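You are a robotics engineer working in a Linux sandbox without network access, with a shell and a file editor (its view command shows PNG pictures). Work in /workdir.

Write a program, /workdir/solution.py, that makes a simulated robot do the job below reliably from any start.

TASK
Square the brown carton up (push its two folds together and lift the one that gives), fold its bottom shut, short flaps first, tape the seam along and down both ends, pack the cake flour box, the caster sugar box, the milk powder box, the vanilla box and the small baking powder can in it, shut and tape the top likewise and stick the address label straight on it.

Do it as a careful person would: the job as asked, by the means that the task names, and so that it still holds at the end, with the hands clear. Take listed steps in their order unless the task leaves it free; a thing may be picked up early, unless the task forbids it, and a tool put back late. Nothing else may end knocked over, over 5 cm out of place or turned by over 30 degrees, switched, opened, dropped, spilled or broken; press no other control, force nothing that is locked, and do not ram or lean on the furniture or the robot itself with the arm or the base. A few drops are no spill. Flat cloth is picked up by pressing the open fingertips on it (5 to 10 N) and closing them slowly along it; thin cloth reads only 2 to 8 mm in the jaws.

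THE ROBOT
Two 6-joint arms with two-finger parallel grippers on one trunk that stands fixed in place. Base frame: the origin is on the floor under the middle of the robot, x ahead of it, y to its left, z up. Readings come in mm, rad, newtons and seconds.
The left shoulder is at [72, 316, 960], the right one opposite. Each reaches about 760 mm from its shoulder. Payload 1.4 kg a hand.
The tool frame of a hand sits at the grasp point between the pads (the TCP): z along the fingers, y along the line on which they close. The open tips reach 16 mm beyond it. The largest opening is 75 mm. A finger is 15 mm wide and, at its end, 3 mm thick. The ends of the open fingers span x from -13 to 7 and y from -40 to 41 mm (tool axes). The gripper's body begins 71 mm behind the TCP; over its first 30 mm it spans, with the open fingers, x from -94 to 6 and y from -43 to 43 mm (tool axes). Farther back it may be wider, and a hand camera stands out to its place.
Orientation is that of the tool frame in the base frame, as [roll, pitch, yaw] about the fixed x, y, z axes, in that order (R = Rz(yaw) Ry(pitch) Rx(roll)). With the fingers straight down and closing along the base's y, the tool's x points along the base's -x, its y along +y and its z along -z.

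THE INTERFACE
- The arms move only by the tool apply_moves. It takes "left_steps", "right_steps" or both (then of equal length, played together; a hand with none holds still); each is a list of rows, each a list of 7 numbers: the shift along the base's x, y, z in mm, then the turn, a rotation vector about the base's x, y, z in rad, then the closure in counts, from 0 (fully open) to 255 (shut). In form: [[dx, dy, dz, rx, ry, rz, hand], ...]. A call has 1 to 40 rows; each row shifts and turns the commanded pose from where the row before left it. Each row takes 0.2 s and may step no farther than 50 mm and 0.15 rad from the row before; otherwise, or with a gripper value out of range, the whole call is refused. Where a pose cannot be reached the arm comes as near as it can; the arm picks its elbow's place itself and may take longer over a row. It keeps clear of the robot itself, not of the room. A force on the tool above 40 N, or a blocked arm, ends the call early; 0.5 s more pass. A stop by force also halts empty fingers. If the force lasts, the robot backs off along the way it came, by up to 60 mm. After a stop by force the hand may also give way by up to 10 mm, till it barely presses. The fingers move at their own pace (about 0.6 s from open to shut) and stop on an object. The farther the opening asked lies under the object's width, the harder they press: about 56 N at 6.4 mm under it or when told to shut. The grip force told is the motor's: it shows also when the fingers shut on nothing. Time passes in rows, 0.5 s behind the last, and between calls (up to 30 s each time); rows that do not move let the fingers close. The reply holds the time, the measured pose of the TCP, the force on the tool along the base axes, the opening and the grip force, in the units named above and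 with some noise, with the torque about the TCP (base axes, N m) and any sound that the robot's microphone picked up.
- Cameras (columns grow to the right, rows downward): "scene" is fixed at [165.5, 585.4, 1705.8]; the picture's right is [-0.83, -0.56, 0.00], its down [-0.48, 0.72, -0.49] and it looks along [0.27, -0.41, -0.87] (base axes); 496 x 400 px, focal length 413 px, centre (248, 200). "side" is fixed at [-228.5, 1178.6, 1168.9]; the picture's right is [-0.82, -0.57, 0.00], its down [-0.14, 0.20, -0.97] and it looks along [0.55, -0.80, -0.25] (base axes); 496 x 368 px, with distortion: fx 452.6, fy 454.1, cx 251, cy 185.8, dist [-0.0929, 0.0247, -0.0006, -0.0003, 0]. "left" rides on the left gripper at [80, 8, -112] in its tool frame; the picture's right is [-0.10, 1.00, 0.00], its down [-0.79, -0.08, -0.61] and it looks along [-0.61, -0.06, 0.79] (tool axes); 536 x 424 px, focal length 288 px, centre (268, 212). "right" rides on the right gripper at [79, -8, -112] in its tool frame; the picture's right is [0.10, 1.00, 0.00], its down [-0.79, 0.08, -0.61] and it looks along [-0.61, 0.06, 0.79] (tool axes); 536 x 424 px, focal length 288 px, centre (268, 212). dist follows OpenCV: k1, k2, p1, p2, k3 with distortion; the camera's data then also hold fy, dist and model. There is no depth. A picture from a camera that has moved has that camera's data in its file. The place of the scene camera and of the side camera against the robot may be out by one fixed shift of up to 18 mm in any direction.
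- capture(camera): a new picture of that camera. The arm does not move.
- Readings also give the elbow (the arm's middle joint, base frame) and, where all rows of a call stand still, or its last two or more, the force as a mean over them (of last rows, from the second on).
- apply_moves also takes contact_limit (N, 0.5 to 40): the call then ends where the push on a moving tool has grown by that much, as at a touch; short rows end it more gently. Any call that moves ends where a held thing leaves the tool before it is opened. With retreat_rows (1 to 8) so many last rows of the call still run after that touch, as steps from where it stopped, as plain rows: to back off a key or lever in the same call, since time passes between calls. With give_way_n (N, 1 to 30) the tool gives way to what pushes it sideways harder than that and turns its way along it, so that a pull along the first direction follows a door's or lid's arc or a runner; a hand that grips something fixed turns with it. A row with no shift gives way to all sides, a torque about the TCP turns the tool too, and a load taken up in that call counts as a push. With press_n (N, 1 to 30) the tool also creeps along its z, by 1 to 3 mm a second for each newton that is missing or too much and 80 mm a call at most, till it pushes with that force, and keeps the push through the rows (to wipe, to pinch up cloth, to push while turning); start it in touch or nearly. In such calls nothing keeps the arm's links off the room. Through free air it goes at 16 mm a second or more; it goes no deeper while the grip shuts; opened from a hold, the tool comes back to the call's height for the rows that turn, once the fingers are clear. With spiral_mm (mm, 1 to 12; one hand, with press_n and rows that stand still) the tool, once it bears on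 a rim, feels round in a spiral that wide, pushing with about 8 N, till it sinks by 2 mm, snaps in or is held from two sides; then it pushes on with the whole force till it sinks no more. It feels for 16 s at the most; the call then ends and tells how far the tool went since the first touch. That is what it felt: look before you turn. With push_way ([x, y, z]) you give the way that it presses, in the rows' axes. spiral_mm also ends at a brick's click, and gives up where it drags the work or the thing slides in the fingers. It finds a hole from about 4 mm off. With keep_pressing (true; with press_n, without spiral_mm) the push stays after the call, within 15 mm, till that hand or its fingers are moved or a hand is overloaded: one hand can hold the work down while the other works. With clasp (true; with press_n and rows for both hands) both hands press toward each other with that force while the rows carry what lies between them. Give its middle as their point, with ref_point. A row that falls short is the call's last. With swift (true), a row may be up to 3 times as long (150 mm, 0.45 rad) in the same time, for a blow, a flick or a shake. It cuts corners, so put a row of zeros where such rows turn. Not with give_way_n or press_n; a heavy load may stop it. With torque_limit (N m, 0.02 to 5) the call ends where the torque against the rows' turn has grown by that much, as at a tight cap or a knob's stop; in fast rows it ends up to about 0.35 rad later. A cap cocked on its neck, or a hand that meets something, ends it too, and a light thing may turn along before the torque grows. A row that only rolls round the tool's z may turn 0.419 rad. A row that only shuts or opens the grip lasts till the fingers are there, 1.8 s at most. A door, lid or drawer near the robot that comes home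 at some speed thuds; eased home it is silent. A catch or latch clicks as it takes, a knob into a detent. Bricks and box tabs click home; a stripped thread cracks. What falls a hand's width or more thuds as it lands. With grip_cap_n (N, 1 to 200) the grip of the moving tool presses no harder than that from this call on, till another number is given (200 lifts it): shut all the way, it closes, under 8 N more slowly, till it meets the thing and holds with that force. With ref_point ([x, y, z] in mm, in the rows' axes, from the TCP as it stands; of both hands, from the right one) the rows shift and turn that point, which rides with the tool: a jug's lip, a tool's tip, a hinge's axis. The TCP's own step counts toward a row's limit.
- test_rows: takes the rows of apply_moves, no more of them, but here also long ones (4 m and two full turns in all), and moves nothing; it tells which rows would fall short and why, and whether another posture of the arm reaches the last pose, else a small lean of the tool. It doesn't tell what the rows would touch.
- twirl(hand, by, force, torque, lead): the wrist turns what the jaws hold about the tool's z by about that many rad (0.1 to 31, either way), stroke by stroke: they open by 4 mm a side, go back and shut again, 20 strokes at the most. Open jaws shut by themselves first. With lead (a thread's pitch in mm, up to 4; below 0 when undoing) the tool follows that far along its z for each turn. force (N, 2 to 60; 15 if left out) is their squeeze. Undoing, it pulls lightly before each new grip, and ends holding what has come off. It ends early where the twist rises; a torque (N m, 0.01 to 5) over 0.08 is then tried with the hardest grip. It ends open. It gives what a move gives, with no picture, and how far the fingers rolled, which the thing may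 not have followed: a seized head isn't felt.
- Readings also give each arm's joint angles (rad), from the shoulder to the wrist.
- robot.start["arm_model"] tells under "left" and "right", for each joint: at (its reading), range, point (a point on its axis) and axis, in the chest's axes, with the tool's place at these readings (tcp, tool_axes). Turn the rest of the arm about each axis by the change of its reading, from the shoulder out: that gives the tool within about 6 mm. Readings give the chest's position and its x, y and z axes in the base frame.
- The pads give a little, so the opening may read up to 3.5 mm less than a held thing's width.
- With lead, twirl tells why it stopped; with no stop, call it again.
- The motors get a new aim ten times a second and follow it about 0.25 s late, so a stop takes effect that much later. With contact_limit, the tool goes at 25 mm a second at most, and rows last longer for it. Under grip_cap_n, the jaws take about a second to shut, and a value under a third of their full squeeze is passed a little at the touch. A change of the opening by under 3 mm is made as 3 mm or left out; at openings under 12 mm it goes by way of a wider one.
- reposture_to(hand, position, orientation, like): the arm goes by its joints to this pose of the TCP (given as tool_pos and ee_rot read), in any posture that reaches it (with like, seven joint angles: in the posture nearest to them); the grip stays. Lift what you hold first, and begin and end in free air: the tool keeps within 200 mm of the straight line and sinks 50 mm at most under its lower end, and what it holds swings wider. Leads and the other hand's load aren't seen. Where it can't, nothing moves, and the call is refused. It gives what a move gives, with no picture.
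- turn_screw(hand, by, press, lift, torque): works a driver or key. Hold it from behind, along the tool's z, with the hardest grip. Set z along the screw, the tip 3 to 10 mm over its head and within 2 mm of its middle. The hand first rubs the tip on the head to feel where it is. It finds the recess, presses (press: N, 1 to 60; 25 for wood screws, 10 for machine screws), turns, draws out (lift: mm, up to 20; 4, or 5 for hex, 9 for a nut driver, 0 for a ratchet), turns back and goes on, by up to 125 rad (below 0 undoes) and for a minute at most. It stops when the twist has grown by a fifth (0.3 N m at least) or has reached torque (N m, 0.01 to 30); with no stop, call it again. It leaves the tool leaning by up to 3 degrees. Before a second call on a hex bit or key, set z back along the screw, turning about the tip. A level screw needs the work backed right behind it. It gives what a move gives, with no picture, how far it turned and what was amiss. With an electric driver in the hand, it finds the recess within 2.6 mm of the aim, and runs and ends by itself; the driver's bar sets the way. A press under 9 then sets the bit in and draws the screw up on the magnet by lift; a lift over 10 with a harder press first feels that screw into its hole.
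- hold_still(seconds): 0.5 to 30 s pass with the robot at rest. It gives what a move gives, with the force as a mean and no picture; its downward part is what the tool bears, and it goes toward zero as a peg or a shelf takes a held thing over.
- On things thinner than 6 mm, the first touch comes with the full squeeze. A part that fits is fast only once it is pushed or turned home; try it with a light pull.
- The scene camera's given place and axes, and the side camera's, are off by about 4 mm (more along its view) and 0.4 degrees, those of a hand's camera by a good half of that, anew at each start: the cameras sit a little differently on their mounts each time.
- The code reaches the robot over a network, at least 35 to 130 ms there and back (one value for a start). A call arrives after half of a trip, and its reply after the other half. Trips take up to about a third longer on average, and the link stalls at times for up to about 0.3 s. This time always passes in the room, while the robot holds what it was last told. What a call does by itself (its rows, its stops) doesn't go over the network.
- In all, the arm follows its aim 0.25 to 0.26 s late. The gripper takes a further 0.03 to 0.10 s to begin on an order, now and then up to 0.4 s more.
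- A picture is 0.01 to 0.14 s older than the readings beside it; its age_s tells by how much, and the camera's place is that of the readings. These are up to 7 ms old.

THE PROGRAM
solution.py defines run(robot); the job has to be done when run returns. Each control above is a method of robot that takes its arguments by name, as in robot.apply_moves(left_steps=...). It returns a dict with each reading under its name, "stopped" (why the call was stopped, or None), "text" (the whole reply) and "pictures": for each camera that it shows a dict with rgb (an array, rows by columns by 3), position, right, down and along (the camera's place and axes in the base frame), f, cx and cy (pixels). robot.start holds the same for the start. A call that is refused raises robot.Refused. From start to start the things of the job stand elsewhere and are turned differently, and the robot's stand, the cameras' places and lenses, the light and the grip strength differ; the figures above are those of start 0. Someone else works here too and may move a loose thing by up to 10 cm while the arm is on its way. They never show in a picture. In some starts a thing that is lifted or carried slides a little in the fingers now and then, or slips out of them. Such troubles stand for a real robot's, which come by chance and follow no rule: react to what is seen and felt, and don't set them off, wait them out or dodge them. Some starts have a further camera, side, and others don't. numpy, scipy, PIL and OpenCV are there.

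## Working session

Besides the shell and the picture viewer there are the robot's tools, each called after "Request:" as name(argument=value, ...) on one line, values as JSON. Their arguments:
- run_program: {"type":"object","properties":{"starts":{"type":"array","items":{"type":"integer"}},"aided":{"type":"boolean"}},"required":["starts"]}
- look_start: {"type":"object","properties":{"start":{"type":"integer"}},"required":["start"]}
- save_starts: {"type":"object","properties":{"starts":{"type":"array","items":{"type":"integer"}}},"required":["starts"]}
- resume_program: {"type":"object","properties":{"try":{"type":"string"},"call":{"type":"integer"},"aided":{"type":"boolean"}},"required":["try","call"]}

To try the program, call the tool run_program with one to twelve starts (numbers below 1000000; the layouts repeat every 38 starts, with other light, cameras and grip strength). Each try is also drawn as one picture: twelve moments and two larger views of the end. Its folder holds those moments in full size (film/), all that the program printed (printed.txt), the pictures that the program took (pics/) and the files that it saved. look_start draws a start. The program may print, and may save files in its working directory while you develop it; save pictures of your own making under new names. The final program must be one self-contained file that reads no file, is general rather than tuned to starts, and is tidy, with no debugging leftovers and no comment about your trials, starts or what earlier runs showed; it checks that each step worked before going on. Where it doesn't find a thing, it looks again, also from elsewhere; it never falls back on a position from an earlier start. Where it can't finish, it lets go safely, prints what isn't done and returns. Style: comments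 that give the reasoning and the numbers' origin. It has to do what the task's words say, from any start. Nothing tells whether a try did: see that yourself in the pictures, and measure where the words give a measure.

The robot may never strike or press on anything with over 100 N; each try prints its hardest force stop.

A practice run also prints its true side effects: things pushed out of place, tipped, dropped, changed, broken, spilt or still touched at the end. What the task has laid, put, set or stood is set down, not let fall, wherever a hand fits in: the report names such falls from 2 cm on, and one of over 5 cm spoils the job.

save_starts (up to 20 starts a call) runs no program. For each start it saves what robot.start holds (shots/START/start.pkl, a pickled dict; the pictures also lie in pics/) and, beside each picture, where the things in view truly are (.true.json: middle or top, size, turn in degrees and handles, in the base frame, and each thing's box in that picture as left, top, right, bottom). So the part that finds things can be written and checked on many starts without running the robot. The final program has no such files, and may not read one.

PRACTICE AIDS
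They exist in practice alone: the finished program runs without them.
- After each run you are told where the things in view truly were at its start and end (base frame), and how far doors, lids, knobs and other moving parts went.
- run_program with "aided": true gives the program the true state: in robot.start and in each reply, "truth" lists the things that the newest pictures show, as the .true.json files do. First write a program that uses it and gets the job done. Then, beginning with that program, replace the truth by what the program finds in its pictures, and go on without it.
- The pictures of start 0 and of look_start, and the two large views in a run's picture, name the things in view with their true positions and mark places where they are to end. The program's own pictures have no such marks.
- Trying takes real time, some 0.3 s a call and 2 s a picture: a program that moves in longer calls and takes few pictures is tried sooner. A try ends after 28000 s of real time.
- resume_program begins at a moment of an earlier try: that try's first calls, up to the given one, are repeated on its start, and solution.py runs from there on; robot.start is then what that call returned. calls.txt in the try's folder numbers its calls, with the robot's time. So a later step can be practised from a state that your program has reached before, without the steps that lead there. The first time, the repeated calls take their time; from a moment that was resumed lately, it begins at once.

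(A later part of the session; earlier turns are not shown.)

```bash
cd /workdir; cat src/c_sight.py src/d_carton.py src/e_things.py
```

```text
# ----------------------------------------------------------------------------------------------
# Seeing: a thing of known shape is laid over the pictures so that its edges fall on theirs.
# ----------------------------------------------------------------------------------------------
# The twelve edges of a unit cube: their ends, and the normals of the two faces that meet there.
CUBE_FACES = np.array([[a * u, b * v] for u, v in ((Y, Z), (Z, X), (X, Y)) for a, b in product((-1, 1), repeat=2)])
CUBE_ENDS = np.array([[(u + v + s * cross(u, v)) / 2 for s in (-1, 1)] for u, v in CUBE_FACES])


def box_edges(boxes):
    return (np.vstack([box.p + (CUBE_ENDS * box.size) @ box.R.T for box in boxes] + [np.zeros((0, 2, 3))]),
            np.vstack([CUBE_FACES @ box.R.T for box in boxes] + [np.zeros((0, 2, 3))]))


def ring_edges(middle, radius, facing):
    """A level circle as edges of some 6 mm; facing is 1 for a top's rim and -1 for a foot's."""
    count = int(radius)
    angles = np.linspace(0, 2 * np.pi, count + 1)
    out = np.column_stack([np.cos(angles), np.sin(angles), 0 * angles])
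    rim = middle + radius / np.cos(np.pi / count) * out
    return np.stack([rim[:-1], rim[1:]], 1), np.stack([(out[:-1] + out[1:]) / 2, np.tile(facing * Z, (count, 1))], 1)


class Thing:
    """A rigid thing. In its own axes: boxes and rings that show as edges, and boxes for its bulk.

    A coloured one has paint: its hue (degrees), its least saturation, and points that show them.
    """

    paint = None
    spread = (10, 10, 3, 0, 0, 6)    # how far a first guess of its figures (see changed) may be off

    def __init__(self, p, parts=(), rings=(), bulk=None, paint=None):
        self.p, self.R, self.parts, self.bulk, self.paint = vec(*p), np.eye(3), parts, bulk or parts, paint
        self.own_edges = [np.vstack(rows) for rows in zip(box_edges(parts), *(ring_edges(*ring) for ring in rings))]

    def at(self, p, R):
        other = copy(self)
        other.p, other.R = p, R
        return other

    def changed(self, by):
        """Shifted by the first three figures (mm) and turned by the next three (degrees)."""
        return self.at(self.p + by[:3], turned(np.radians(by[3:6])) @ self.R)

    def placed(self, boxes):
        return [Box(self.p + self.R @ box.p, self.R @ box.R, box.size) for box in boxes]

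    def boxes(self):
        return self.placed(self.bulk)

    def solids(self):
        return self.placed(self.parts)

    def edges(self):
        return self.p + self.own_edges[0] @ self.R.T, self.own_edges[1] @ self.R.T

    def matched(self, views, others):
        return fitted(self, self.spread, views, others)


def crossed(starts, ends, boxes):
    """Which of the straight lines from starts to ends touch one of the boxes."""
    if not boxes:
        return np.zeros(len(starts), bool)
    axes, half = np.array([box.R for box in boxes]), np.array([box.size for box in boxes])[:, None] / 2
    start, way = (starts - np.array([box.p for box in boxes])[:, None]) @ axes, (ends - starts) @ axes + 1e-9
    low, high = (-half - start) / way, (half - start) / way
    enter, leave = np.minimum(low, high).max(2), np.maximum(low, high).min(2)
    return ((enter < leave) & (leave > 0) & (enter < 1)).any(0)


class Spots:
    """Points along a thing's edges, step mm apart, but for edges that lie flush with another face."""

    def __init__(self, thing, step=8.0, only=None):
        ends, faces = thing.edges()
        counts = np.round(np.linalg.norm(ends[:, 1] - ends[:, 0], axis=1) / step + 0.05).astype(int)
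        counts = np.maximum(counts, np.linalg.norm(ends[:, 1] - ends[:, 0], axis=1) > 5)
        if only is not None:
            counts *= np.isin(np.arange(len(counts)), only)
        edge = np.repeat(np.arange(len(counts)), counts)
        share = (np.arange(len(edge)) - (np.cumsum(counts) - counts)[edge] + 0.5) / counts[edge]
        points, self.solids = ends[edge, 0] + share[:, None] * (ends[edge, 1] - ends[edge, 0]), thing.solids()
        beyond = [points + 1.2 * faces[edge, k] - 0.6 * faces[edge, 1 - k] for k in (0, 1)]
        kept = ~(crossed(beyond[0], beyond[0], self.solids) | crossed(beyond[1], beyond[1], self.solids))
        self.edge, self.share, self.points, self.faces = edge[kept], share[kept, None], points[kept], faces[edge[kept]]
        self.along = ends[self.edge, 1] - ends[self.edge, 0]
        self.along /= np.linalg.norm(self.along, axis=1, keepdims=True)

    def on(self, thing):
        """The same points, on the thing as changed."""
        ends = thing.edges()[0][self.edge]
        return ends[:, 0] + self.share * (ends[:, 1] - ends[:, 0])

    def unhidden(self, view, others):
        facing = np.einsum("nki,ni->nk", self.faces, view.p - self.points).max(1) > 0
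        return facing & ~crossed(self.points + 0.4 * self.faces.sum(1), view.p, self.solids + others)

    def seen(self, view, others):
        """The numbers of the points that a picture shows, their pixels, and the edges' normals there."""
        pixels = view.project(self.points)
        which = np.flatnonzero(view.shows(pixels) & self.unhidden(view, others))
        along = view.project(self.points[which] + self.along[which]) - pixels[which]
        return which, pixels[which], along[:, ::-1] * [-1, 1] / (np.linalg.norm(along, axis=1, keepdims=True) + 1e-9)


def edge_strength(gradients, normals):
    """How clear an edge with these normals is (0 to 1); the table's grain makes about 0.02 a pixel."""
    x, y = normals[..., :1], normals[..., 1:]
    across, along = gradients[..., :3] * x + gradients[..., 3:] * y, gradients[..., 3:] * x - gradients[..., :3] * y
    steep = np.maximum(np.linalg.norm(across, axis=-1) - 1.5 * np.linalg.norm(along, axis=-1), 0)
    return steep / (steep + 0.035)


def nearest_edges(view, pixels, normals, reach):
    """For each pixel, how far along its normal the likeliest edge within about reach lies, and its strength."""
    offsets = np.arange(-np.ceil(2 * reach) - 1, np.ceil(2 * reach) + 1.1, 0.5 if reach < 2 else 1)
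    lines, along = pixels[:, None] + offsets[:, None] * normals[:, None], normals[:, None, ::-1] * [-1, 1]
    strength = edge_strength(sum(view.gradients_at(lines + k * along) for k in (-2, 0, 2)) / 3, normals[:, None])
    before, here, after = strength[:, :-2], strength[:, 1:-1], strength[:, 2:]
    peaks = here * (here >= before) * (here > after)
    best = np.arange(len(pixels)), (peaks * np.exp(-0.5 * (offsets[1:-1] / reach) ** 2)).argmax(1)
    between_steps = (after - before)[best] / np.maximum(2 * (2 * here - before - after)[best], 1e-6)
    return offsets[1:-1][best[1]] + np.clip(between_steps, -0.5, 0.5) * (offsets[1] - offsets[0]), peaks[best]


def support(thing, views, others, only=None, reach=1.2):
    """The summed strength of the pictures' edges that lie on the thing's, and the number of points seen."""
    spots, total, count = Spots(thing, only=only), 0.0, 0
    for view in views:
        _, pixels, normals = spots.seen(view, others)
        if len(pixels):
            offset, strength = nearest_edges(view, pixels, normals, reach)
            total, count = total + strength @ np.exp(-0.5 * (offset / reach) ** 2), count + len(pixels)
    return total, count


def edge_equations(thing, free, views, others, reach):
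    """Normal matrix and gradient of the edges' misfit, over the thing's free figures and the cameras' poses."""
    spots, count = Spots(thing), int(free.sum())
    slopes = np.stack([spots.on(thing.changed(0.1 * one)) - spots.points for one in np.eye(len(free))[free]], 2) / 0.1
    matrix, gradient = np.zeros((count + 6 * len(views),) * 2), np.zeros(count + 6 * len(views))
    for i, view in enumerate(views):
        which, pixels, normals = spots.seen(view, others)
        if len(which):
            offset, strength = nearest_edges(view, pixels, normals, reach)
            by_point, by_camera = (np.einsum("nk,nki->ni", normals, s) for s in pixel_slopes(view, spots.points[which]))
            rows = np.hstack([np.einsum("ni,nij->nj", by_point, slopes[which]), by_camera])
            weight = strength / (1 + (offset / reach) ** 2) / reach ** 2
            mine = np.r_[:count, count + 6 * i:count + 6 * i + 6]
            matrix[np.ix_(mine, mine)] += rows.T * weight @ rows
            gradient[mine] -= rows.T @ (weight * offset)
    return matrix, gradient


def fitted(thing, spread, views, others, reaches=(4, 3, 3, 2, 2, 1.5, 1.2, 1, 1)):
    """The thing moved onto the edges, and the pictures' poses with the play that this shows.

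    spread tells by how much each of the thing's figures may be off.
    """
    spread = np.asarray(spread, float)
    free, views = spread > 0, [copy(view) for view in views]
    stiffness = block_diag(np.diag(spread[free] ** -2), *(np.linalg.inv(view.doubt) for view in views))
    moved, count = np.zeros(len(stiffness)), int(free.sum())
    for reach in reaches:
        matrix, gradient = edge_equations(thing, free, views, others, reach)
        step = -np.linalg.solve(matrix + stiffness, gradient + stiffness @ moved)
        moved += step
        thing = thing.changed(np.eye(len(free))[free].T @ step[:count])
        for view, own in zip(views, step[count:].reshape(-1, 6)):
            view.p, view.R = view.p + own[:3], turned(own[3:]) @ view.R
    return thing, views


def paint_shown(thing, view, shifts=np.zeros((1, 3))):
    """For each shift, how far the picture has the thing's colour where it would then be (0 to 1)."""
    if thing.paint is None:
        return np.zeros(len(shifts))
    hue, saturation, points = thing.paint
    return view.coloured(view.project(thing.p + points @ thing.R.T + shifts[:, None]), hue, saturation).mean(1)


def likeliest(thing, views, others, shifts, turns, count=4):
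    """The best few of all places that a thing takes by these shifts and turns (degrees) about the upright."""
    scores = np.zeros((len(turns), len(shifts)))
    for k, turn in enumerate(turns):
        turned_thing = thing.changed(vec(0, 0, 0, 0, 0, turn))
        spots = Spots(turned_thing, 14.0)
        for view in views:
            which = spots.unhidden(view, others)
            points = spots.points[which] + shifts[:, None]
            middle = spots.points[which] + shifts.mean(0)
            along = view.project(middle + spots.along[which]) - view.project(middle)
            scores[k] += view.near_edges(view.project(points), np.arctan2(along[:, 1], along[:, 0])).sum(1)
            scores[k] += 0.6 * len(middle) * paint_shown(turned_thing, view, shifts)
    found = []
    for _ in range(count):
        k, j = np.unravel_index(scores.argmax(), scores.shape)
        found.append(thing.changed(np.r_[shifts[j], 0, 0, turns[k]]))
        scores[np.ix_(np.abs(turns - turns[k]) < 7, np.linalg.norm(shifts - shifts[j], axis=1) < 14)] = -np.inf
    return found


def grid(ahead, across, step):
    """Level shifts of up to so many mm ahead or back, and to either side."""
    return np.array(list(product(*(step * np.arange(-int(far / step), int(far / step) + 1) for far in (ahead, across)), [0.0])))


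def merit(thing, views, others):
    """How well the pictures bear a thing out. Chance gives up to 0.4 or so; little in view counts as little."""
    total, seen = np.transpose([support(thing, [view], others) for view in views])
    colour = seen @ [paint_shown(thing, view)[0] for view in views]
    return (total.sum() if thing.paint is None else 0.6 * total.sum() + 0.7 * colour) / (seen.sum() + 15)


def found(thing, views, others, shifts, turns, count=3):
    """The best fit from among the likeliest places, and its merit."""
    fits = [guess.matched(views, others) for guess in likeliest(thing, views, others, shifts, np.asarray(turns, float), count)]
    return max(((guess, merit(guess, corrected, others)) for guess, corrected in fits), key=lambda fit: fit[1])
# ----------------------------------------------------------------------------------------------
# The carton: four walls round a parallelogram, and eight flaps. Sizes as measured in pictures.
# ----------------------------------------------------------------------------------------------
LONG, WIDE, HIGH, FLAP, CARD = 220.0, 150.0, 101.0, 75.0, 3.5
UP, DOWN = 1, -1
NEAR, FAR = "near", "far"
WALLS = (LEFT, RIGHT, NEAR, FAR)
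OUTWARD = {LEFT: 1, RIGHT: -1, NEAR: 1, FAR: -1}
OPPOSITE = {**OTHER, NEAR: FAR, FAR: NEAR}
FLAPS = list(product((UP, DOWN), WALLS))


class Carton(Thing):
    """Middle p, and axes R: along the seam to the left, toward the robot, and up to the end being worked on.

    skew is the angle by which the end walls have risen from flat (90 degrees: square), and flaps
    holds how far each (end, wall) flap is folded in (90 degrees: shut).
    """

    def __init__(self, p, R, skew=90.0, flaps=None):
        self.p, self.R, self.skew, self.flaps = p, R, skew, flaps or dict.fromkeys(FLAPS, 0.0)

    along = property(lambda self: unit(self.R[:, 0] * [1, 1, 0]))
    away = property(lambda self: cross(self.along, Z))
    top = property(lambda self: self.p + (HIGH / 2 + CARD) * Z)

    def changed(self, by):
        """As for any thing; further figures change the skew and then the flaps' angles."""
        by = np.pad(by, (0, 15 - len(by)))
        return Carton(self.p + by[:3], turned(np.radians(by[3:6])) @ self.R, self.skew + by[6],
                      {key: self.flaps[key] + more for key, more in zip(FLAPS, by[7:])})

    def folded(self, **angles):
        """With the named upper flaps at these angles."""
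        return Carton(self.p, self.R, self.skew, {**self.flaps, **{(UP, wall): angle for wall, angle in angles.items()}})

    def put(self, x, y, heading):
        """Slid to this place, with the seam at this azimuth."""
        return self.at(vec(x, y, self.p[2]), rot(Z, heading - azimuth(self.along)) @ self.R)

    def resting(self, gap=0.0):
        """Raised or lowered till its lowest corner is this far over the table."""
        return self.at(self.p + (TABLE + gap - min(box.corners()[:, 2].min() for box in self.boxes())) * Z, self.R)

    def ends_swapped(self):
        """The same carton, with its sides named as after half a turn about the upright."""
        return Carton(self.p, self.R * [-1, -1, 1], self.skew, {(end, wall): self.flaps[end, OPPOSITE[wall]] for end, wall in FLAPS})

    def faces_swapped(self):
        """The same carton, with its sides named as after half a turn about the seam."""
        return Carton(self.p, self.R * [1, -1, -1], 180 - self.skew,
                      {(end, wall): self.flaps[-end, wall if wall in SIDE else OPPOSITE[wall]] for end, wall in FLAPS})

    def wall(self, name):
        """The middle of a wall's inner face, its outward normal, its direction and its width."""
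        (along, toward, up), s = self.R.T, OUTWARD[name]
        across = toward * sind(self.skew) + along * cosd(self.skew)
        if name in SIDE:
            return self.p + s * LONG / 2 * along, s * cross(across, up), across, WIDE
        return self.p + s * WIDE / 2 * across, s * toward, along, LONG

    def flap(self, wall, angle=None, end=UP):
        """The middle of a flap's crease, the way from there to its free edge, and its outward normal."""
        angle = self.flaps[end, wall] if angle is None else angle
        (middle, out, _, _), up = self.wall(wall), end * self.R[:, 2]
        # The short flaps' creases lie one card's thickness farther in, so that the long ones shut over them.
        crease = middle + (HIGH / 2 - CARD * (wall in SIDE)) * up
        return crease, up * cosd(angle) - out * sind(angle), out * cosd(angle) + up * sind(angle)

    def boxes(self):
        """The flaps in the order of FLAPS, then the walls."""
        panels = []
        for end, wall in FLAPS:
            crease, way, normal = self.flap(wall, end=end)
            width = WIDE - 2 * CARD if wall in SIDE else LONG
            panels.append(Box(crease + FLAP / 2 * way + CARD / 2 * normal, frame(way, y=normal), (width, CARD, FLAP)))
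        for middle, out, _, width in map(self.wall, WALLS):
            panels.append(Box(middle + CARD / 2 * out, frame(self.R[:, 2], y=out), (width, CARD, HIGH)))
        return panels

    solids = boxes

    def edges(self):
        return box_edges(self.boxes())

    def matched(self, views, others):
        """Flaps spring back by amounts that differ, so each upper one is tried at all angles near its expected one."""
        carton, corrected = fitted(self, (8, 8, 2, 0, 0, 4), views, others, (4, 3, 2))
        for k, wall in enumerate(WALLS):
            def score(angle):
                total, seen = support(carton.folded(**{wall: angle}), corrected, others, range(12 * k, 12 * k + 12), 2.0)
                return total - 0.3 * seen
            carton = carton.folded(**{wall: max(np.arange(-44, 105, 4.0), key=score)})
        return fitted(carton, (5, 5, 2, 0.7, 0.7, 3, 4, 4, 4, 4, 4, 2, 2, 2, 2), views, others, (3, 2, 2, 1.5, 1.2, 1))
# ----------------------------------------------------------------------------------------------
# The other things, with sizes as measured in pictures. All start at the middle of where they may be.
# ----------------------------------------------------------------------------------------------
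TRAY_FLOOR, BOARD_TOP = TABLE + 4, TABLE + 8
FLOUR, SUGAR, MILK, VANILLA, CAN = "cake flour box", "caster sugar box", "milk powder box", "vanilla box", "baking powder can"


def block(middle, *size):
    return Box(middle, np.eye(3), size)


def packet(hue, *size):
    """A box on the tray. Its faces bear white labels, so its colour shows near their rims."""
    rim = np.array([(x, y, 0.5) for x, y in product((-0.46, -0.2, 0.2, 0.46), (-0.43, 0.43))]) * size
    return Thing((450, 420, TRAY_FLOOR + size[2] / 2), [block(0 * Z, *size)], paint=(hue, 0.15, rim))


GOODS = {FLOUR: packet(219, 110, 55, 40), SUGAR: packet(341, 90, 50, 35), MILK: packet(135, 70, 45, 30),
         VANILLA: packet(274, 75, 30, 28),
         CAN: Thing((450, 420, TRAY_FLOOR + 20), rings=[(20 * Z, 25, 1), (-20 * Z, 25, -1)], bulk=[block(0 * Z, 50, 50, 40)],
                    paint=(28, 0.42, np.array(list(product((-10, 10), (-10, 10), (-5, 10))))))}
TRAY = Thing((430, 390, TABLE + 6), [block(0 * Z, 220, 320, 12)])
BOARD = Thing((470, -390, TABLE + 4), [block(0 * Z, 340, 280, 8)])
LEAFLET = Thing((660, 60, TABLE), [Box(rot(Y, 30) @ vec(1, 0, 148.5), rot(Y, 30), (2, 420, 297))],
                bulk=[Box(rot(Y, 30) @ vec(20, 0, 148.5), rot(Y, 30), (40, 420, 297))])
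TABLE_EDGE = Thing((290, 0, TABLE), [block(0 * Z, 0.2, 900, 0.2)])
FEEDER = Thing((420, -450, BOARD_TOP + 37), [block(0 * Z, 107, 119, 73)])
LABEL = Thing((390, -450, BOARD_TOP + 75), [block(0 * Z, 114, 76, 0.4)])
# The tape gun lies on its side: x from the handle to the roller, z up. Tape runs from the roll over the roller.
ROLL, ROLLER, HANDLE = vec(35.5, 9.3, 0), vec(142, -50, 0), vec(-87.5, -17, 0)
GUN = Thing((480, -300, BOARD_TOP + 29), [block(HANDLE, 127, 21, 28)],
            [(ROLL + 23.7 * Z, 53, 1), (ROLL + 23.7 * Z, 37.4, 1), (ROLLER + 24 * Z, 12, 1)],
            [block(HANDLE, 127, 22, 28), block(ROLL, 100, 100, 58), block(vec(115, -38, 0), 78, 48, 56)],
            (0, 0.3, np.array([ROLL + vec(x, y, 24) for x, y in product((-18, 18), repeat=2)]
                              + [HANDLE + vec(x, 0, 10) for x in (-50, -17, 17, 50)])))


def flat_carton():
    """The carton as it comes: bottom flaps toward the robot, the end walls risen by 2 degrees."""
    return Carton(vec(450, 20, TABLE + CARD + WIDE / 2 * sind(2)), np.column_stack([Y, -Z, -X]), 2.0)


def bulk_of(things, but):
    return [box for name, thing in things.items() if name != but for box in thing.boxes()]
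```

```bash
cd /workdir; cat src/f_poses.py src/g_job.py
```

```text
# ----------------------------------------------------------------------------------------------
# How the hands meet the things. The angles keep the gripper's body and camera off the flaps.
# ----------------------------------------------------------------------------------------------
TIP = vec(-3, 0, 16)       # the middle of the shut fingers' end
TIP_CORNERS = np.array(list(product((-13, 7), (-3, 3), (16.0,))))
TOE = vec(7, 0, 16)        # the end of the fingers' straight side
SOLE = vec(-57, 0, -17)    # the middle of their sloping side, which is 110 mm long


def with_point(p, R, point=TIP):
    """The pose that puts a point of the tool at p."""
    return p - R @ point, R


def touching(p, normal, R):
    """The pose in which the shut fingers' foremost corner meets, at p, a face with this normal."""
    return with_point(p, R, TIP_CORNERS[np.argmin(TIP_CORNERS @ (normal @ R))])


def shifted(pose, by):
    return pose[0] + by, pose[1]


def backed(pose, by):
    return shifted(pose, -by * pose[1][:, 2])


def leaning(hand, along, lean, tilt):
    """Fingers down and closing along a line, their tips leant inward along it and tilted away from the robot."""
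    away = cross(along, Z)
    return rot(along, -tilt) @ rot(away, -SIDE[hand] * lean) @ pointing(0, azimuth(away))


def short_flap_push(carton, hand, angle, tilt, gap=0.0):
    """The fingertip on a short flap, 56 mm from the crease; the hand rights itself as it goes into the carton."""
    crease, way, normal = carton.flap(hand, angle)
    R = leaning(hand, carton.along, np.interp(angle, (-25, 0, 90, 150, 170), (42, 36, 24, 2, -8)), np.interp(angle, (45, 120), (tilt, 10)))
    return with_point(crease + 56 * way + (CARD + gap) * normal - 20 * carton.away, R, TIP - 3 * SIDE[hand] * Y)


def short_flap_splay(carton, hand, angle, tilt, gap=0.0):
    """The fingertip on a short flap's inner face."""
    crease, way, normal = carton.flap(hand, angle)
    R = leaning(hand, carton.along, np.interp(angle, (-110, 0), (20, -8)), tilt)
    return touching(crease + 56 * way - gap * normal - 15 * (hand == RIGHT) * carton.away, -normal, R)


def flap_pinch(carton, wall, angle, lean, aside, out, bend=0.0):
    """The left jaws round a long flap, aside of its middle and so far out from its crease, leant from its left end."""
    crease, way, normal = carton.flap(wall, angle)
    inward, along = -way * cosd(bend) - normal * sind(bend), carton.R[:, 0]
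    return (crease + out * way + CARD / 2 * normal + aside * along,
            frame(inward * cosd(lean) - along * sind(lean), x=along * cosd(lean) + inward * sind(lean)))


def from_the_end(hand, along, lean):
    """Fingers closing across the seam, leant in from the hand's own end of it."""
    return frame(-Z * cosd(lean) - SIDE[hand] * along * sind(lean), x=SIDE[hand] * along)


def sole_down(p, toe_way, lean):
    """The sloping side laid level at p, the tips toward toe_way: a press 110 mm long."""
    return with_point(p, rot(toe_way, -lean) @ frame(toe_way * sind(37) - Z * cosd(37), x=toe_way), SOLE)


def astride(carton, height, lean):
    """The left fingertips to either side of the seam, 25 mm from its left end."""
    return with_point(carton.top + 85 * carton.along + height * Z, from_the_end(LEFT, carton.along, lean), TOE)


def holding(thing, hold):
    """The tool's pose when it has a thing there; hold is the thing's pose in tool axes."""
    R = thing.R @ hold[1].T
    return thing.p - R @ hold[0], R


def hold_of(thing, pose):
    return pose[1].T @ (thing.p - pose[0]), pose[1].T @ thing.R


def gun_grasp(gun):
    """The handle taken close behind the roll, where the gun droops least, with the camera toward the roller."""
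    return gun.p + gun.R @ vec(-42, HANDLE[1], -6), frame(-gun.R[:, 2], x=gun.R[:, 0])


def gun_pivot_grasp(gun):
    """The handle taken the other way round, as the wrist's range allows it where the gun lies."""
    return gun.p + gun.R @ vec(-72, HANDLE[1], 0), gun.R @ pointing(10)


def gun_on(carton, along, height, rake, aside=0.0):
    """The gun with its roller's middle at this place over the seam; with a rake of 0 it points straight down."""
    ahead = -Z * cosd(rake) - carton.along * sind(rake)
    R = np.column_stack([ahead, cross(carton.R[:, 1], ahead), carton.R[:, 1]])
    return GUN.at(carton.top + along * carton.along + height * Z + aside * carton.away - R @ ROLLER, R)


def end_clasp(hand, p, along, gap, tilt):
    """A fingertip on an end wall, on the line through p."""
    s = SIDE[hand]
    return touching(p + s * (LONG / 2 + CARD + gap) * along, s * along, rot(Z, -s * 12) @ leaning(hand, along, 38, tilt))
# ----------------------------------------------------------------------------------------------
# The job's footing: what is known of the things, where to look from, and where the work is easiest.
# ----------------------------------------------------------------------------------------------
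CARTON, TAPE_GUN, ADDRESS, LABEL_FEEDER = "carton", "tape gun", "address label", "label feeder"
PARKED = {hand: (vec(330, 470 * s, 990), pointing(20, 10 * s)) for hand, s in SIDE.items()}
SURE = 0.45      # a merit above what chance gives
EASY = 10.0      # a margin (see Job.ease) that leaves nothing to wish for
ENOUGH = 3.0     # and one that will do
# Changes to a viewpoint that is out of reach: swing round the target, height (degrees), distance, roll.
VIEW_CHANGES = sorted(product((0, 15, -15, 35, -35), (45, 55, 35, 65), (0, -50, 60, -110), (0, 30, -30)),
                      key=lambda c: abs(c[0]) + abs(c[1] - 45) + abs(c[2]) / 5 + abs(c[3]) / 3)


class Work:
    """Key poses of a piece of work, as stages {hand: pose}, for each of its choices; earlier ones are preferred.

    A stage may name the carton as it then stands, for the hands' bodies to clear. touches names what the fingers may touch.
    """

    def __init__(self, stages, *choices, touches=(), width=8.0):
        self.stages, self.choices, self.touches, self.width = stages, list(product(*choices)), touches, width


class Job(Robot):
    def __init__(self, link):
        super().__init__(link)
        self.things = {}
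        self.table_edge = None
        self.gun_home = None     # where the tape gun lay at first
        self.gun_rest = None     # and where it lies between the strips
        self.rigid, self.packed = False, []
        self.hold = None         # the pose, in tool axes, of the gun or the label in the right hand

    carton = property(lambda self: self.things[CARTON])

    def note(self, name, thing):
        self.things[name], self.room.things[name] = thing, thing.boxes()

    def forget(self, name):
        del self.room.things[name]
        return self.things.pop(name)

    def viewpoint(self, hand, target, swing=0.0, far=400.0):
        """A free pose that has the target 20 degrees off the fingers, in the middle of the picture's clear part."""
        bearing = azimuth(vec(60, 300 * SIDE[hand], 0) - target) + 14 + swing
        for more_swing, height, farther, roll in VIEW_CHANGES:
            way = rot(Z, bearing + more_swing) @ vec(cosd(height), 0, sind(height))
            pose = with_point(target + (far + farther) * way, frame(-way, x=-Z) @ rot(Z, roll) @ rot(Y, 20), vec(80, 8 * SIDE[hand], -112))
            if self.arm[hand].room(pose) > 0.08 and self.room.clearance(arm_balls(hand, joints_for(hand, *pose)[0], 0)) > 30:
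                return pose
        raise Trouble(f"the {hand} camera finds no place to look from")

    def pictures(self, target, hands, swing=0.0, far=400.0):
        for hand in hands:
            self.arm[hand].grip = SHUT
        self.travel({hand: self.viewpoint(hand, target, swing, far) for hand in hands})
        self.grip({hand: SHUT for hand in hands}, wait=1)
        return [self.look(hand) for hand in hands]

    def locate(self, name, *guesses, hands=SIDE):
        """Find a thing where it is expected; failing that, in any of the guessed states round there, from more sides."""
        guesses = guesses or (self.things[name],)
        self.note(name, guesses[0])
        hands, others, views = [hand for hand in hands if self.arm[hand].held is None], bulk_of(self.things, name), []
        for swing, far in ((0, 400), (-35, 480), (35, 480)):
            views += self.pictures(guesses[0].p + 20 * Z, hands, swing, far)
            thing, sure = found(guesses[0], views, others, grid(24, 24, 6), range(-12, 13, 3), 2)
            if sure < SURE:
                thing, sure = max((found(guess, views, others, grid(130, 130, 8), range(-48, 49, 4)) for guess in guesses),
                                  key=lambda fit: fit[1])
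            if sure >= SURE:
                self.note(name, thing)
                return thing
        raise Trouble(f"the {name} is not to be seen")

    def confirm(self, name, *hands):
        """A last look from close by: someone may have moved the thing while the hands were on their way."""
        others = bulk_of(self.things, name)
        thing, views = fitted(self.things[name], (2, 2, 2, 0, 0, 1), [self.look(hand) for hand in hands], others)
        if merit(thing, views, others) < 0.25:
            raise Trouble(f"the {name} is not where it was")

    def confirm_hold(self):
        self.look(RIGHT)

    def approach(self, goals, name=CARTON, still=()):
        """Go to the poses from which a step begins; an idle hand keeps out of the way."""
        self.travel({**PARKED, **goals})
        hands = [hand for hand in goals if hand not in still]
        self.settle(*hands, tries=2)
        self.confirm(name, *hands)

    def ease(self, stages, touches=(), width=8.0, floor=-np.inf):
        """The least margin at these stages: in mm to the things, and in hundredths of a radian to the joints' ends."""
        postures = [{hand: joints_for(hand, *stage[hand][:2], self.arm[hand].offset) for hand in SIDE if hand in stage} for stage in stages]
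        least, boxes = min(100 * room for posture in postures for _, room in posture.values()), self.room.boxes((CARTON, *touches))
        for stage, posture in zip(stages, postures):
            if least <= floor:
                break
            arms = [arm_balls(hand, q, width) for hand, (q, _) in posture.items()]
            balls = np.vstack(arms)
            least = min(least, gaps(balls, boxes).min())
            if len(arms) == 2:
                least = min(least, apartness(*arms) - 20)    # the robot itself keeps its arms some 20 mm apart
            if CARTON in stage:
                # The balls enclose the bodies generously, and a flap gives way.
                least = min(least, gaps(balls[balls[:, 3] > 0], stage[CARTON].boxes()).min() + 8)
        return least

    def best_choice(self, work, thing, floor=-np.inf):
        best = floor, work.choices[0]
        for choice in work.choices:
            ease = self.ease(work.stages(thing, *choice), work.touches, work.width, best[0])
            best = max(best, (ease, choice), key=lambda pair: pair[0])
            if ease >= EASY:
                break
        return best

    def choose(self, work, thing=None):
        ease, choice = self.best_choice(work, thing or self.carton)
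        if ease < -ENOUGH:
            raise Trouble("the hands have no room for the next step")
        return choice

    def suits(self, works, carton):
        return all(self.best_choice(work, carton, 0)[0] >= ENOUGH for work in works)

    def best_place(self, works, places):
        """Of (carton, cost) pairs, the carton that leaves these works the widest margins."""
        best, chosen = np.exp(ENOUGH / 4), None
        for carton, cost in sorted(places, key=lambda place: place[1]):
            for work in works:
                if cost < best:
                    cost += np.exp(-min(self.best_choice(work, carton, -4 * np.log(best - cost))[0], 2 * EASY) / 4)
            if cost < best - 1e-6:
                best, chosen = cost, carton
        if chosen is None:
            raise Trouble("there is no place on the table where the arms can do the next steps")
        return chosen

    def standing_place(self, works, carton, headings=range(95, 131, 5)):
        """The best place for the erect carton, all on the table and with room to turn (its corners lie 138 mm out)."""
        places = []
        for x, y in product(range(370, 491, 12), range(-100, 181, 20)):
            gap = self.room.clearance(np.array([[x, y, TABLE + 4, 138]]), but=(CARTON, "table"))
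            for heading in headings:
                inside = x - LONG / 2 * abs(cosd(heading)) - WIDE / 2 * sind(heading) - self.table_edge
                way = np.linalg.norm(carton.p[:2] - (x, y)) + 2 * abs(heading - azimuth(carton.along))
                places.append((carton.put(x, y, heading), np.exp(-gap / 8) + np.exp(-(inside + 15) / 8) + way / 3000))
        return self.best_place(works, places)

    def withdraw(self):
        """Let go of any flap, and back off whichever way is the freest."""
        for hand, arm in self.arm.items():
            arm.push = 0 * Z
            if self.room.clearance(arm.balls()) < 25:
                if arm.held is None:
                    self.grip({hand: jaws(arm.width + 20 * (arm.grip == SHUT and arm.width > 1))})
                back = -arm.aim[1][:, 2]
                ways = [shifted(arm.aim, far * unit(way)) for far in (70, 40, 15) for way in (back, back + Z, Z)]
                self.lead(hand, max(ways, key=lambda pose: min(self.room.clearance(arm.balls(joints_for(hand, *pose)[0])),
                                                               1000 * arm.room(pose))), speed=60)

    def attempt(self, what, step, look_again, done=lambda: False, tries=3):
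        """Do a step, which raises Trouble unless it sees its result; after trouble, back off, look and try again."""
        for _ in range(tries):
            try:
                return step()
            except Trouble as trouble:
                print(f"While trying to {what}: {trouble}.")
                self.withdraw()
                look_again()
                if done():
                    return None
        raise Trouble(f"could not {what}")


def require(good, otherwise):
    if not good:
        raise Trouble(otherwise)


def look_round(job):
    """Calibrate the arms, and find all things on the table."""
    calibration = survey(job)
    seen_by = {hand: [view for view in calibration.views if view.hand == hand] for hand in SIDE}
    middle = [view for view in calibration.views if abs(view.p[1]) < 260]

    def search(name, thing, views, shifts, turns, least=SURE):
        views, others = list(views), bulk_of(job.things, name)
        for swing in (0, -40, 40, None):
            guess, sure = found(thing, views, others, shifts, turns)
            if sure >= least:
                return job.note(name, guess.at(vec(*guess.p[:2], thing.p[2]), guess.R))
            require(swing is not None, f"the {name} is not to be seen")
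            views += job.pictures(guess.p if swing else thing.p, [LEFT if thing.p[1] > 0 else RIGHT], swing, 480)

    search("leaflet", LEAFLET, middle, grid(160, 180, 8), range(-27, 28, 3))
    search(CARTON, flat_carton(), middle, grid(160, 200, 8), range(-36, 37, 3))
    search("board", BOARD, seen_by[RIGHT], grid(130, 130, 8), range(-24, 25, 3), 0.38)
    for name, thing in GOODS.items():
        search(name, thing, seen_by[LEFT], grid(260, 260, 8), [0] if name == CAN else range(0, 180, 10), 0.38 if name == CAN else SURE)
    search("tray", TRAY, seen_by[LEFT], grid(170, 170, 8), range(0, 180, 4))
    calibration.refine(job.things, ["leaflet", CARTON, "board", FLOUR, SUGAR, MILK, VANILLA])
    for arm in job.arm.values():
        arm.aim = arm.pose()
    for name, thing in job.things.items():
        job.note(name, thing)
    board = job.things["board"]
    for name, thing in ((TAPE_GUN, GUN), (ADDRESS, LABEL), (LABEL_FEEDER, FEEDER)):
        search(name, thing.at(vec(*board.p[:2], thing.p[2]), board.R), seen_by[RIGHT], grid(130, 130, 6), range(-12, 13, 3))
    job.gun_home = job.things[TAPE_GUN]

    # The table reaches at least as far as the things on it do, but for a corner that may overhang.
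    nearest = min(box.corners()[:, 0].min() for name in (CARTON, "board", "tray") for box in job.things[name].boxes()) + 20
    views = job.pictures(vec(nearest - 50, 0, TABLE), [LEFT], -70, 460) + job.pictures(vec(nearest - 50, 0, TABLE), [RIGHT], 42, 460)
    edge, sure = found(TABLE_EDGE.at(vec(nearest - 70, 0, TABLE), np.eye(3)), views, bulk_of(job.things, None), grid(80, 0, 4), (-2, 0, 2))
    job.table_edge = edge.p[0] if sure >= SURE else nearest
```

```bash
cd /workdir; cat src/h_erect.py src/i_shut.py
```

```text
# ----------------------------------------------------------------------------------------------
# From the flat carton to one that stands square with its bottom up.
# ----------------------------------------------------------------------------------------------
# A fold opens only if it is pushed at its hinge, between the two layers. With the hands leant in by
# 35 degrees, the upper corner of the fingertips is there when the lower one is on the table: at the
# left fold with shut jaws, at the right one, which hovers 5 mm, with the jaws 7 mm open.
FOLD_JAWS = {LEFT: 0, RIGHT: 7}
FOLD_TIP = {hand: TOE - s * (3 + FOLD_JAWS[hand] / 2) * Y for hand, s in SIDE.items()}
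CREEP = 10    # seconds in which a crease that is held gives all that it will; it then keeps 0.6 of its angle


def fold_push(carton, hand, p):
    return with_point(p, rot(carton.away, -SIDE[hand] * 35) @ pointing(33, azimuth(carton.away)), FOLD_TIP[hand])


def lying(carton, skew):
    """The carton risen to this skew, with its near wall still where it lies on the table."""
    risen = Carton(carton.p, carton.R, skew, carton.flaps)
    return risen.at(risen.p + carton.wall(NEAR)[0] - risen.wall(NEAR)[0], risen.R)


def fold(carton, hand, offset):
    """A point on the left or right fold, so far from its middle away from the robot."""
    return carton.wall(NEAR if hand == LEFT else FAR)[0] + SIDE[hand] * LONG / 2 * carton.along + offset * carton.away


def roof_press(carton, skew, tilt, height):
    """The left fingertip on the wall that is uppermost, 70 mm from the right fold."""
    p = fold(lying(carton, skew), RIGHT, 0) + 70 * carton.along + (CARD + height) * Z
    return with_point(p, leaning(LEFT, carton.along, 18, tilt), TOE + 3 * Y)


SQUARE = Work(lambda carton, offset: [{hand: fold_push(carton, hand, fold(lying(carton, skew), hand, offset) + SIDE[hand] * gap * carton.along)
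                                       for hand in SIDE} for skew, gap in ((carton.skew, 10), (45, 0), (100, 0))],
              (-25, -10, -38), touches=("table",))
OVERFOLD = Work(lambda carton, tilt: [{LEFT: roof_press(carton, skew, tilt, height)} for skew, height in ((95, 40), (138, 0))], (12, 22, 32))


def open_folds(job):
    """Push the folds together, and lead the right one up along its arc."""
    carton, (offset,) = job.carton, job.choose(SQUARE)
    along, flat = carton.along, carton.skew < 8

    def tip(hand):
        return job.arm[hand].point(FOLD_TIP[hand])

    def span():
        return np.linalg.norm(tip(LEFT) - tip(RIGHT))

    def go(left, *rights, force=0.0, speed=60):
        for hand, arm in job.arm.items():
            arm.push, arm.touch = -SIDE[hand] * force * unit(left - rights[-1]), FOLD_TIP[hand]
        job.lead_both(*({LEFT: fold_push(carton, LEFT, left), RIGHT: fold_push(carton, RIGHT, p)} for p in rights), speed=speed, wait=1)

    left, right = fold(carton, LEFT, offset) + 9 * along, fold(carton, RIGHT, offset) - 14 * along - 1.3 * Z
    chord = np.linalg.norm(fold(carton, LEFT, 0) - fold(carton, RIGHT, 0))
    for hand, arm in job.arm.items():
        arm.grip = jaws(FOLD_JAWS[hand])
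    job.approach({LEFT: fold_push(carton, LEFT, left + 60 * Z), RIGHT: fold_push(carton, RIGHT, right + 60 * Z)})
    go(left + 18 * Z, right + 18 * Z)
    job.settle(*SIDE, tries=2)
    # Touching the table tells its height better than pictures do. The left hand stays on it as a stop.
    go(left - 4 * Z, right - 4 * Z * flat, speed=40)
    left, right[2] = tip(LEFT), tip(RIGHT)[2]
    job.lead(RIGHT, fold_push(carton, RIGHT, right + 2 * Z), speed=30, wait=1)
    job.settle(RIGHT, within=1, tries=2)
    right += along * ((left - right) @ along - np.sqrt(chord ** 2 - (right - left)[2] ** 2))
    for rise in (2, 4, 6):
        job.lead(RIGHT, fold_push(carton, RIGHT, right + 8 * along + rise * Z), speed=30, wait=1)
        if span() < chord + 4:
            break
    left, right = tip(LEFT), vec(*tip(RIGHT)[:2], right[2])
    for force, sink in ((4, 3), (9, 2)) * flat:
        go(left - 3 * Z, right - sink * Z, force=force)
        require(abs(span() - chord) < 6, "the fingers are not on the folds")
    left, right, closed = tip(LEFT), tip(RIGHT), span()
    hinge = right - WIDE * (Z * sind(carton.skew) - along * cosd(carton.skew))
    skew = carton.skew
    # Nearly flat, the folds take 20 N, for want of leverage; then less and less.
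    for goal, force in ((4, 15), (9, 20), (24, 16), (45, 6), (70, 3), (100, 3)):
        if goal > skew:
            angles = np.linspace(skew, goal, 2 + int((goal - skew) / 12))[1:]
            go(left - 2 * Z, *(hinge + WIDE * (Z * sind(angle) - along * cosd(angle)) for angle in angles), force=force)
            skew = goal
            if flat and goal <= 24:
                require(span() > closed - 20, "a finger slipped off its fold")
                require(goal < 24 or span() < closed - 4, "the fold did not give")
    carton = lying(carton, 100)
    job.note(CARTON, carton.at(carton.p + along * ((tip(RIGHT) - fold(carton, RIGHT, 0)) @ along), carton.R))


def square_up(job):
    """Open the carton, and bend it on to its stop at 135 degrees, from where it springs back to square."""
    arrange_flat(job)
    (tilt,) = job.choose(OVERFOLD)
    open_folds(job)
    carton, left, right = job.carton, job.arm[LEFT], job.arm[RIGHT]
    left.push = 0 * Z
    job.lead(LEFT, shifted(left.aim, 20 * carton.along + 10 * Z), shifted(left.aim, 70 * carton.along + 170 * Z),
             roof_press(carton, 100, tilt, 30), wait=1)
    job.settle(LEFT, tries=1)
    job.lead(LEFT, roof_press(carton, 100, tilt, -6), speed=50, wait=1)
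    right.push = 0 * Z
    job.lead(RIGHT, shifted(right.aim, -25 * carton.along), shifted(right.aim, 40 * Z - 70 * carton.along))
    job.lead(LEFT, *(roof_press(carton, skew, tilt, -5.5) for skew in np.linspace(105, 138, 6)), speed=60, wait=1)
    job.pause(CREEP + 2)
    job.lead(LEFT, *(roof_press(carton, skew, tilt, height) for skew, height in
                     ((130, -4), (122, -3), (115, -3), (108, -2), (101, -1), (95, 0), (95, 40))), speed=70)
    require(is_square(find_lying(job, 92)), "the carton sprang back out of square")


def is_square(carton):
    return abs(carton.skew - 90) < 10


def find_lying(job, skew):
    return job.locate(CARTON, *(lying(job.carton, guess) for guess in (skew, 2, 20, 40, 60, 78, 92, 108)))


def raising(carton, goal, lean, aside):
    """Stages that stand the lying carton up at the goal, pinched by the flap that is its roof.

    The hand cannot lie level so near the robot: it begins 22 degrees steeper, and the flap bends that much.
    """
    stages, turn = [], azimuth(goal.along) - azimuth(carton.along)
    for pitch, share, gap in ((0, 0, 0), (11, 0, 0), (22, 0, 0), (38, 0, 2), (55, 0.15, 10), (72, 0.5, 18), (90, 1, 22), (90, 1, 3)):
        state = carton.at(carton.p + share * (goal.p - carton.p), rot(Z, share * turn) @ rot(carton.along, pitch) @ carton.R).resting(gap)
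        stages.append({LEFT: flap_pinch(state, FAR, None, lean, aside, 59, max(22 - pitch, 0)), CARTON: state})
    return [{LEFT: backed(stages[0][LEFT], 0)}] + stages


PINCHES = ((34, -20), (34, 0), (45, 0), (55, 20))
SET_DOWN = Work(lambda carton, pinch: [{LEFT: backed(flap_pinch(carton, FAR, 0, *pinch, 59), by), CARTON: carton} for by in (0, 50)], PINCHES)
PICK_UP = Work(lambda carton, pinch: [{LEFT: shifted(flap_pinch(lying(carton, 90), FAR, 0, *pinch, 59, 22), by * carton.R[:, 2])}
                                      for by in (0, 50)], PINCHES)


def upright(carton):
    """The lying carton as it will be when it stands on its top flaps."""
    return Carton(carton.p, np.column_stack([carton.along, -carton.away, Z])).resting()


def stand_up(job):
    carton = job.carton
    goal = job.standing_place([SET_DOWN, *SHUTTING, *TAPING], upright(carton))
    (pinch,) = job.choose(Work(lambda state, pinch: raising(state, goal, *pinch), PINCHES))
    stages = raising(carton, goal, *pinch)[1:]
    first, *way, last = (stage[LEFT] for stage in stages)
    job.arm[LEFT].grip = jaws(44)
    job.approach({LEFT: shifted(first, 45 * carton.R[:, 2])})
    job.lead(LEFT, first, speed=70, wait=1)
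    job.arm[LEFT].grip = SHUT
    job.lead(LEFT, *(shifted(first, height * Z) for height in (0, 4, 10, 16)), *way[:2], speed=80, wait=1)
    job.note(CARTON, stages[-1][CARTON].resting())
    job.lead(LEFT, *way[2:], speed=100, wait=2)
    # Hanging by one flap, the carton sags by 9 degrees: it lands with the hand turned that much the other way.
    crease, level = stages[-1][CARTON].flap(FAR)[0], rot(goal.along, -9)
    job.lead(LEFT, (crease + level @ (last[0] - crease), level @ last[1]), shifted(last, -4 * Z), speed=30, wait=2)
    job.grip({LEFT: jaws(40)}, wait=3)
    job.lead(LEFT, backed(last, 50))
    job.locate(CARTON)


def flat_press(carton, hand, tilt, height):
    p = carton.p * [1, 1, 0] + SIDE[hand] * 110 * carton.along - 15 * carton.away + (TABLE + 8 + height) * Z
    return touching(p, Z, leaning(hand, carton.along, 25, tilt))


DRAG = Work(lambda carton, tilt: [{hand: flat_press(carton, hand, tilt, height) for hand in SIDE} for height in (0, 40)],
            (20, 32, 44), touches=("table",))


def arrange_flat(job):
    """Where the fingers have no room beside the folds, drag the flat carton by two fingertips to where they have."""
    carton, works = job.carton, [SQUARE, OVERFOLD, PICK_UP]
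    if job.suits(works, carton):
        return
    rim = np.array([(x, y, 0, 0.0) for x, y in product(np.linspace(-185, 185, 13), np.linspace(-125, 125, 9)) if abs(x) > 180 or abs(y) > 120])

    def gap(state):
        axes = np.column_stack([state.along, -state.away, Z])
        return job.room.clearance(carried(rim, vec(*state.p[:2], TABLE + 4), axes), but=(CARTON, "table"))

    places, heading = [], azimuth(carton.along)
    for dx, dy, turn in product(range(-75, 76, 15), range(-60, 61, 12), range(-28, 29, 7)):
        state = carton.put(carton.p[0] + dx, carton.p[1] + dy, heading + turn)
        if gap(state) > 4 and gap(carton.put(*(state.p + carton.p)[:2] / 2, heading + turn / 2)) > min(4, gap(carton)) - 2:
            places.append((state, (np.hypot(dx, dy) + 2 * abs(turn)) / 1500 + np.exp((job.table_edge + 100 - state.p[0]) / 8)))
    goal = job.best_place(works, places)
    (tilt,) = job.choose(Work(lambda state, tilt: DRAG.stages(state, tilt) + DRAG.stages(goal, tilt), (20, 32, 44), touches=("table",)))

    def stage(state, height, force):
        # The card slides on the table at 0.3 of the load; the rubber tips hold on it at more.
        drag = 0.3 * force * (state is goal) * (goal.p - carton.p) / (np.linalg.norm(goal.p - carton.p) + 10)
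        return {hand: (*flat_press(state, hand, tilt, height), drag - force * Z) for hand in SIDE}

    for arm in job.arm.values():
        arm.grip, arm.touch = SHUT, TIP
    job.approach({hand: flat_press(carton, hand, tilt, 40) for hand in SIDE})
    job.lead_both(stage(carton, 0, 0), stage(carton, -3, 3), speed=40, wait=1)
    job.lead_both(stage(goal, -3, 3), speed=40, wait=2)
    job.lead_both(stage(goal, 5, 0), stage(goal, 40, 0), speed=80)
    find_lying(job, carton.skew)
# ----------------------------------------------------------------------------------------------
# Folding an end shut. Each flap is creased beyond its place and held, since it springs back.
# ----------------------------------------------------------------------------------------------
SHORT_TILTS = {LEFT: (22, 10, 34), RIGHT: (26, 36, 46)}
SHORT_FLAP = {hand: Work(lambda carton, tilt, hand=hand: [{hand: short_flap_push(carton, hand, angle, tilt)} for angle in (-10, 45, 90, 120, 160)],
                         SHORT_TILTS[hand]) for hand in SIDE}
FLAT_ENOUGH = 84    # a long flap jams against the side of a short one that stands up more than this


def fold_short_flaps(job, deep):
    """Both at once, so that the pushes cancel and the light carton stays where it is."""
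    carton = job.carton
    tilts = {hand: job.choose(SHORT_FLAP[hand])[0] for hand in SIDE}

    def stage(angles, gap=0.0):
        return {hand: short_flap_push(carton, hand, angle, tilts[hand], gap) for hand, angle in zip(SIDE, np.broadcast_to(angles, 2))}

    first = [carton.flaps[UP, hand] for hand in SIDE]
    for arm in job.arm.values():
        arm.grip = SHUT
    job.approach(stage(first, 22))
    job.lead_both(*map(stage, np.linspace(first, [deep, deep], 10)), speed=90, wait=2)
    job.pause(CREEP)
    rest = 0.55 * deep
    job.lead_both(*map(stage, np.linspace(deep, rest - 10, 5)[1:]), stage(rest - 10, 30), speed=90)
    carton = job.locate(CARTON, carton.folded(left=rest, right=rest))
    require(min(carton.flaps[UP, hand] for hand in SIDE) > 52, "a short flap is not folded")


def end_pinch(carton, wall, angle):
    """The left jaws round a long flap's end: turned about the seam, they bend it without pushing the carton."""
    return flap_pinch(carton, wall, angle, 76 if wall == NEAR else 79, 98, 55)


# The far flap cannot go as far as the near one, for the hand would meet that.
CREASED_TO = {NEAR: (74, 70, 66), FAR: (54, 50, 46)}
CREASE = {wall: Work(lambda carton, angle, wall=wall: [{LEFT: backed(end_pinch(carton, wall, share * angle), by)}
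                                                       for share, by in ((0, 50), (0, 0), (0.6, 50), (0.5, 0), (1, 0))],
                     CREASED_TO[wall]) for wall in (NEAR, FAR)}


def short_flap_hold(carton, twist, lean, height):
    """The right hand's sloping side across both short flaps, out of the near flap's way."""
    return sole_down(carton.top + 31 * carton.away + height * Z, rot(Z, twist) @ carton.away, lean)


HOLD_SHORT_FLAPS = Work(lambda carton, lean, twist: [{RIGHT: short_flap_hold(carton, twist, lean, height)} for height in (-6, 80)],
                        (10, 15), (88, 80, 96))


def crease(job, wall):
    carton, arm, (most,) = job.carton, job.arm[LEFT], job.choose(CREASE[wall])
    first, rest = carton.flaps[UP, wall], 0.58 * most
    goals = {LEFT: backed(end_pinch(carton, wall, first), 48)}
    # Over the goods the short flaps cannot be creased enough to stay down: the right hand holds them.
    hold = max(carton.flaps[UP, NEAR], carton.flaps[UP, FAR]) < 20 and min(carton.flaps[UP, hand] for hand in SIDE) < FLAT_ENOUGH
    if hold:
        lean, twist = job.choose(HOLD_SHORT_FLAPS)
        job.arm[RIGHT].grip, job.arm[RIGHT].touch = SHUT, SOLE
        job.approach({RIGHT: short_flap_hold(carton, twist, lean, 62)})
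        job.lead(RIGHT, short_flap_hold(carton, twist, lean, 35), (*short_flap_hold(carton, twist, lean, -6), -4 * Z), speed=60, wait=1)
        job.note(CARTON, carton.folded(left=90, right=90))
        goals[RIGHT] = job.arm[RIGHT].aim
    arm.grip, arm.touch = jaws(32), 0 * Z
    job.approach(goals, still=(RIGHT,))
    job.lead(LEFT, end_pinch(carton, wall, first), speed=70, wait=1)
    job.grip({LEFT: SHUT}, wait=5)
    require(1 < arm.width < 6, "the fingers missed the flap")
    # Pressing down with 5 N keeps the carton on the table.
    angles = np.linspace(first, most, 9)
    job.lead(LEFT, *((*end_pinch(carton, wall, angle), -5 * Z) for angle in angles[:5]), speed=60, wait=hold)
    if hold:
        job.lead(RIGHT, (*short_flap_hold(carton, twist, lean, 10), 0 * Z), short_flap_hold(carton, twist, lean, 80), speed=100)
        job.travel({RIGHT: PARKED[RIGHT]})
    job.lead(LEFT, *(end_pinch(carton, wall, angle) for angle in angles[5:]), speed=60, wait=1)
    job.pause(CREEP / 2)
    job.lead(LEFT, end_pinch(carton, wall, (most + rest) / 2), (*end_pinch(carton, wall, rest), 0 * Z), speed=70)
    job.grip({LEFT: jaws(30)}, wait=3)
    job.lead(LEFT, backed(end_pinch(carton, wall, rest), 50))
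    job.locate(CARTON, job.carton.folded(**{wall: 0.5 * most}))
    require(creased(job.carton, wall), "the flap did not keep its crease")


def creased(carton, wall):
    return carton.flaps[UP, wall] > (28 if wall == NEAR else 16)


def long_flap_press(carton, twist, height, aside=0.0):
    """The left hand's sloping side across the edges of both long flaps."""
    return sole_down(carton.top + 55 * carton.along + aside * carton.away + height * Z, rot(Z, twist) @ carton.away, 15)


FLATTEN = Work(lambda carton, twist: [{LEFT: long_flap_press(carton, twist, height)} for height in (0, 90)], (15, 5, 25))


def flatten(job):
    """Press both long flaps right down, so that they spring back no farther than the jaws can span."""
    carton, arm, (twist,) = job.carton, job.arm[LEFT], job.choose(FLATTEN)
    near, far = carton.flaps[UP, NEAR], carton.flaps[UP, FAR]
    first, second = FLAP * cosd(min(near, far)), FLAP * cosd(max(near, far))
    # The hand follows the arc of the edge that it meets first; else friction would drag the carton along.
    aside = FLAP * (sind(near) - sind(far))
    arm.grip, arm.touch = SHUT, SOLE
    job.approach({LEFT: long_flap_press(carton, twist, first + 22, aside)})
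    job.lead(LEFT, (*long_flap_press(carton, twist, first - 6, aside), -Z), speed=40, wait=1)
    job.lead(LEFT, *((*long_flap_press(carton, twist, height), -force * Z)
                     for height, force in ((second - 8, 8), (min(36, second - 16), 13), (0, 13))), speed=25, wait=1)
    job.pause(CREEP)
    job.lead(LEFT, *((*long_flap_press(carton, twist, height), -force * Z) for height, force in ((25, 3), (45, 0), (75, 0))), speed=70)
    job.locate(CARTON, carton.folded(near=50, far=50, left=88, right=88))
    require(flattened(job.carton), "the long flaps stand up too far")


def flattened(carton):
    return min(carton.flaps[UP, NEAR], carton.flaps[UP, FAR]) > 41


SHUTTING = [*SHORT_FLAP.values(), *CREASE.values(), FLATTEN]


def fold_shut(job, deep):
    """Short flaps first, bent in to deep degrees, then the long ones."""
    def look_again():
        job.locate(CARTON)

    job.attempt("fold the short flaps", lambda: fold_short_flaps(job, deep), look_again)
    for wall in (NEAR, FAR):
        job.attempt("fold a long flap", lambda: crease(job, wall), look_again, lambda: creased(job.carton, wall))
    job.attempt("press the long flaps down", lambda: flatten(job), look_again, lambda: flattened(job.carton))
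```

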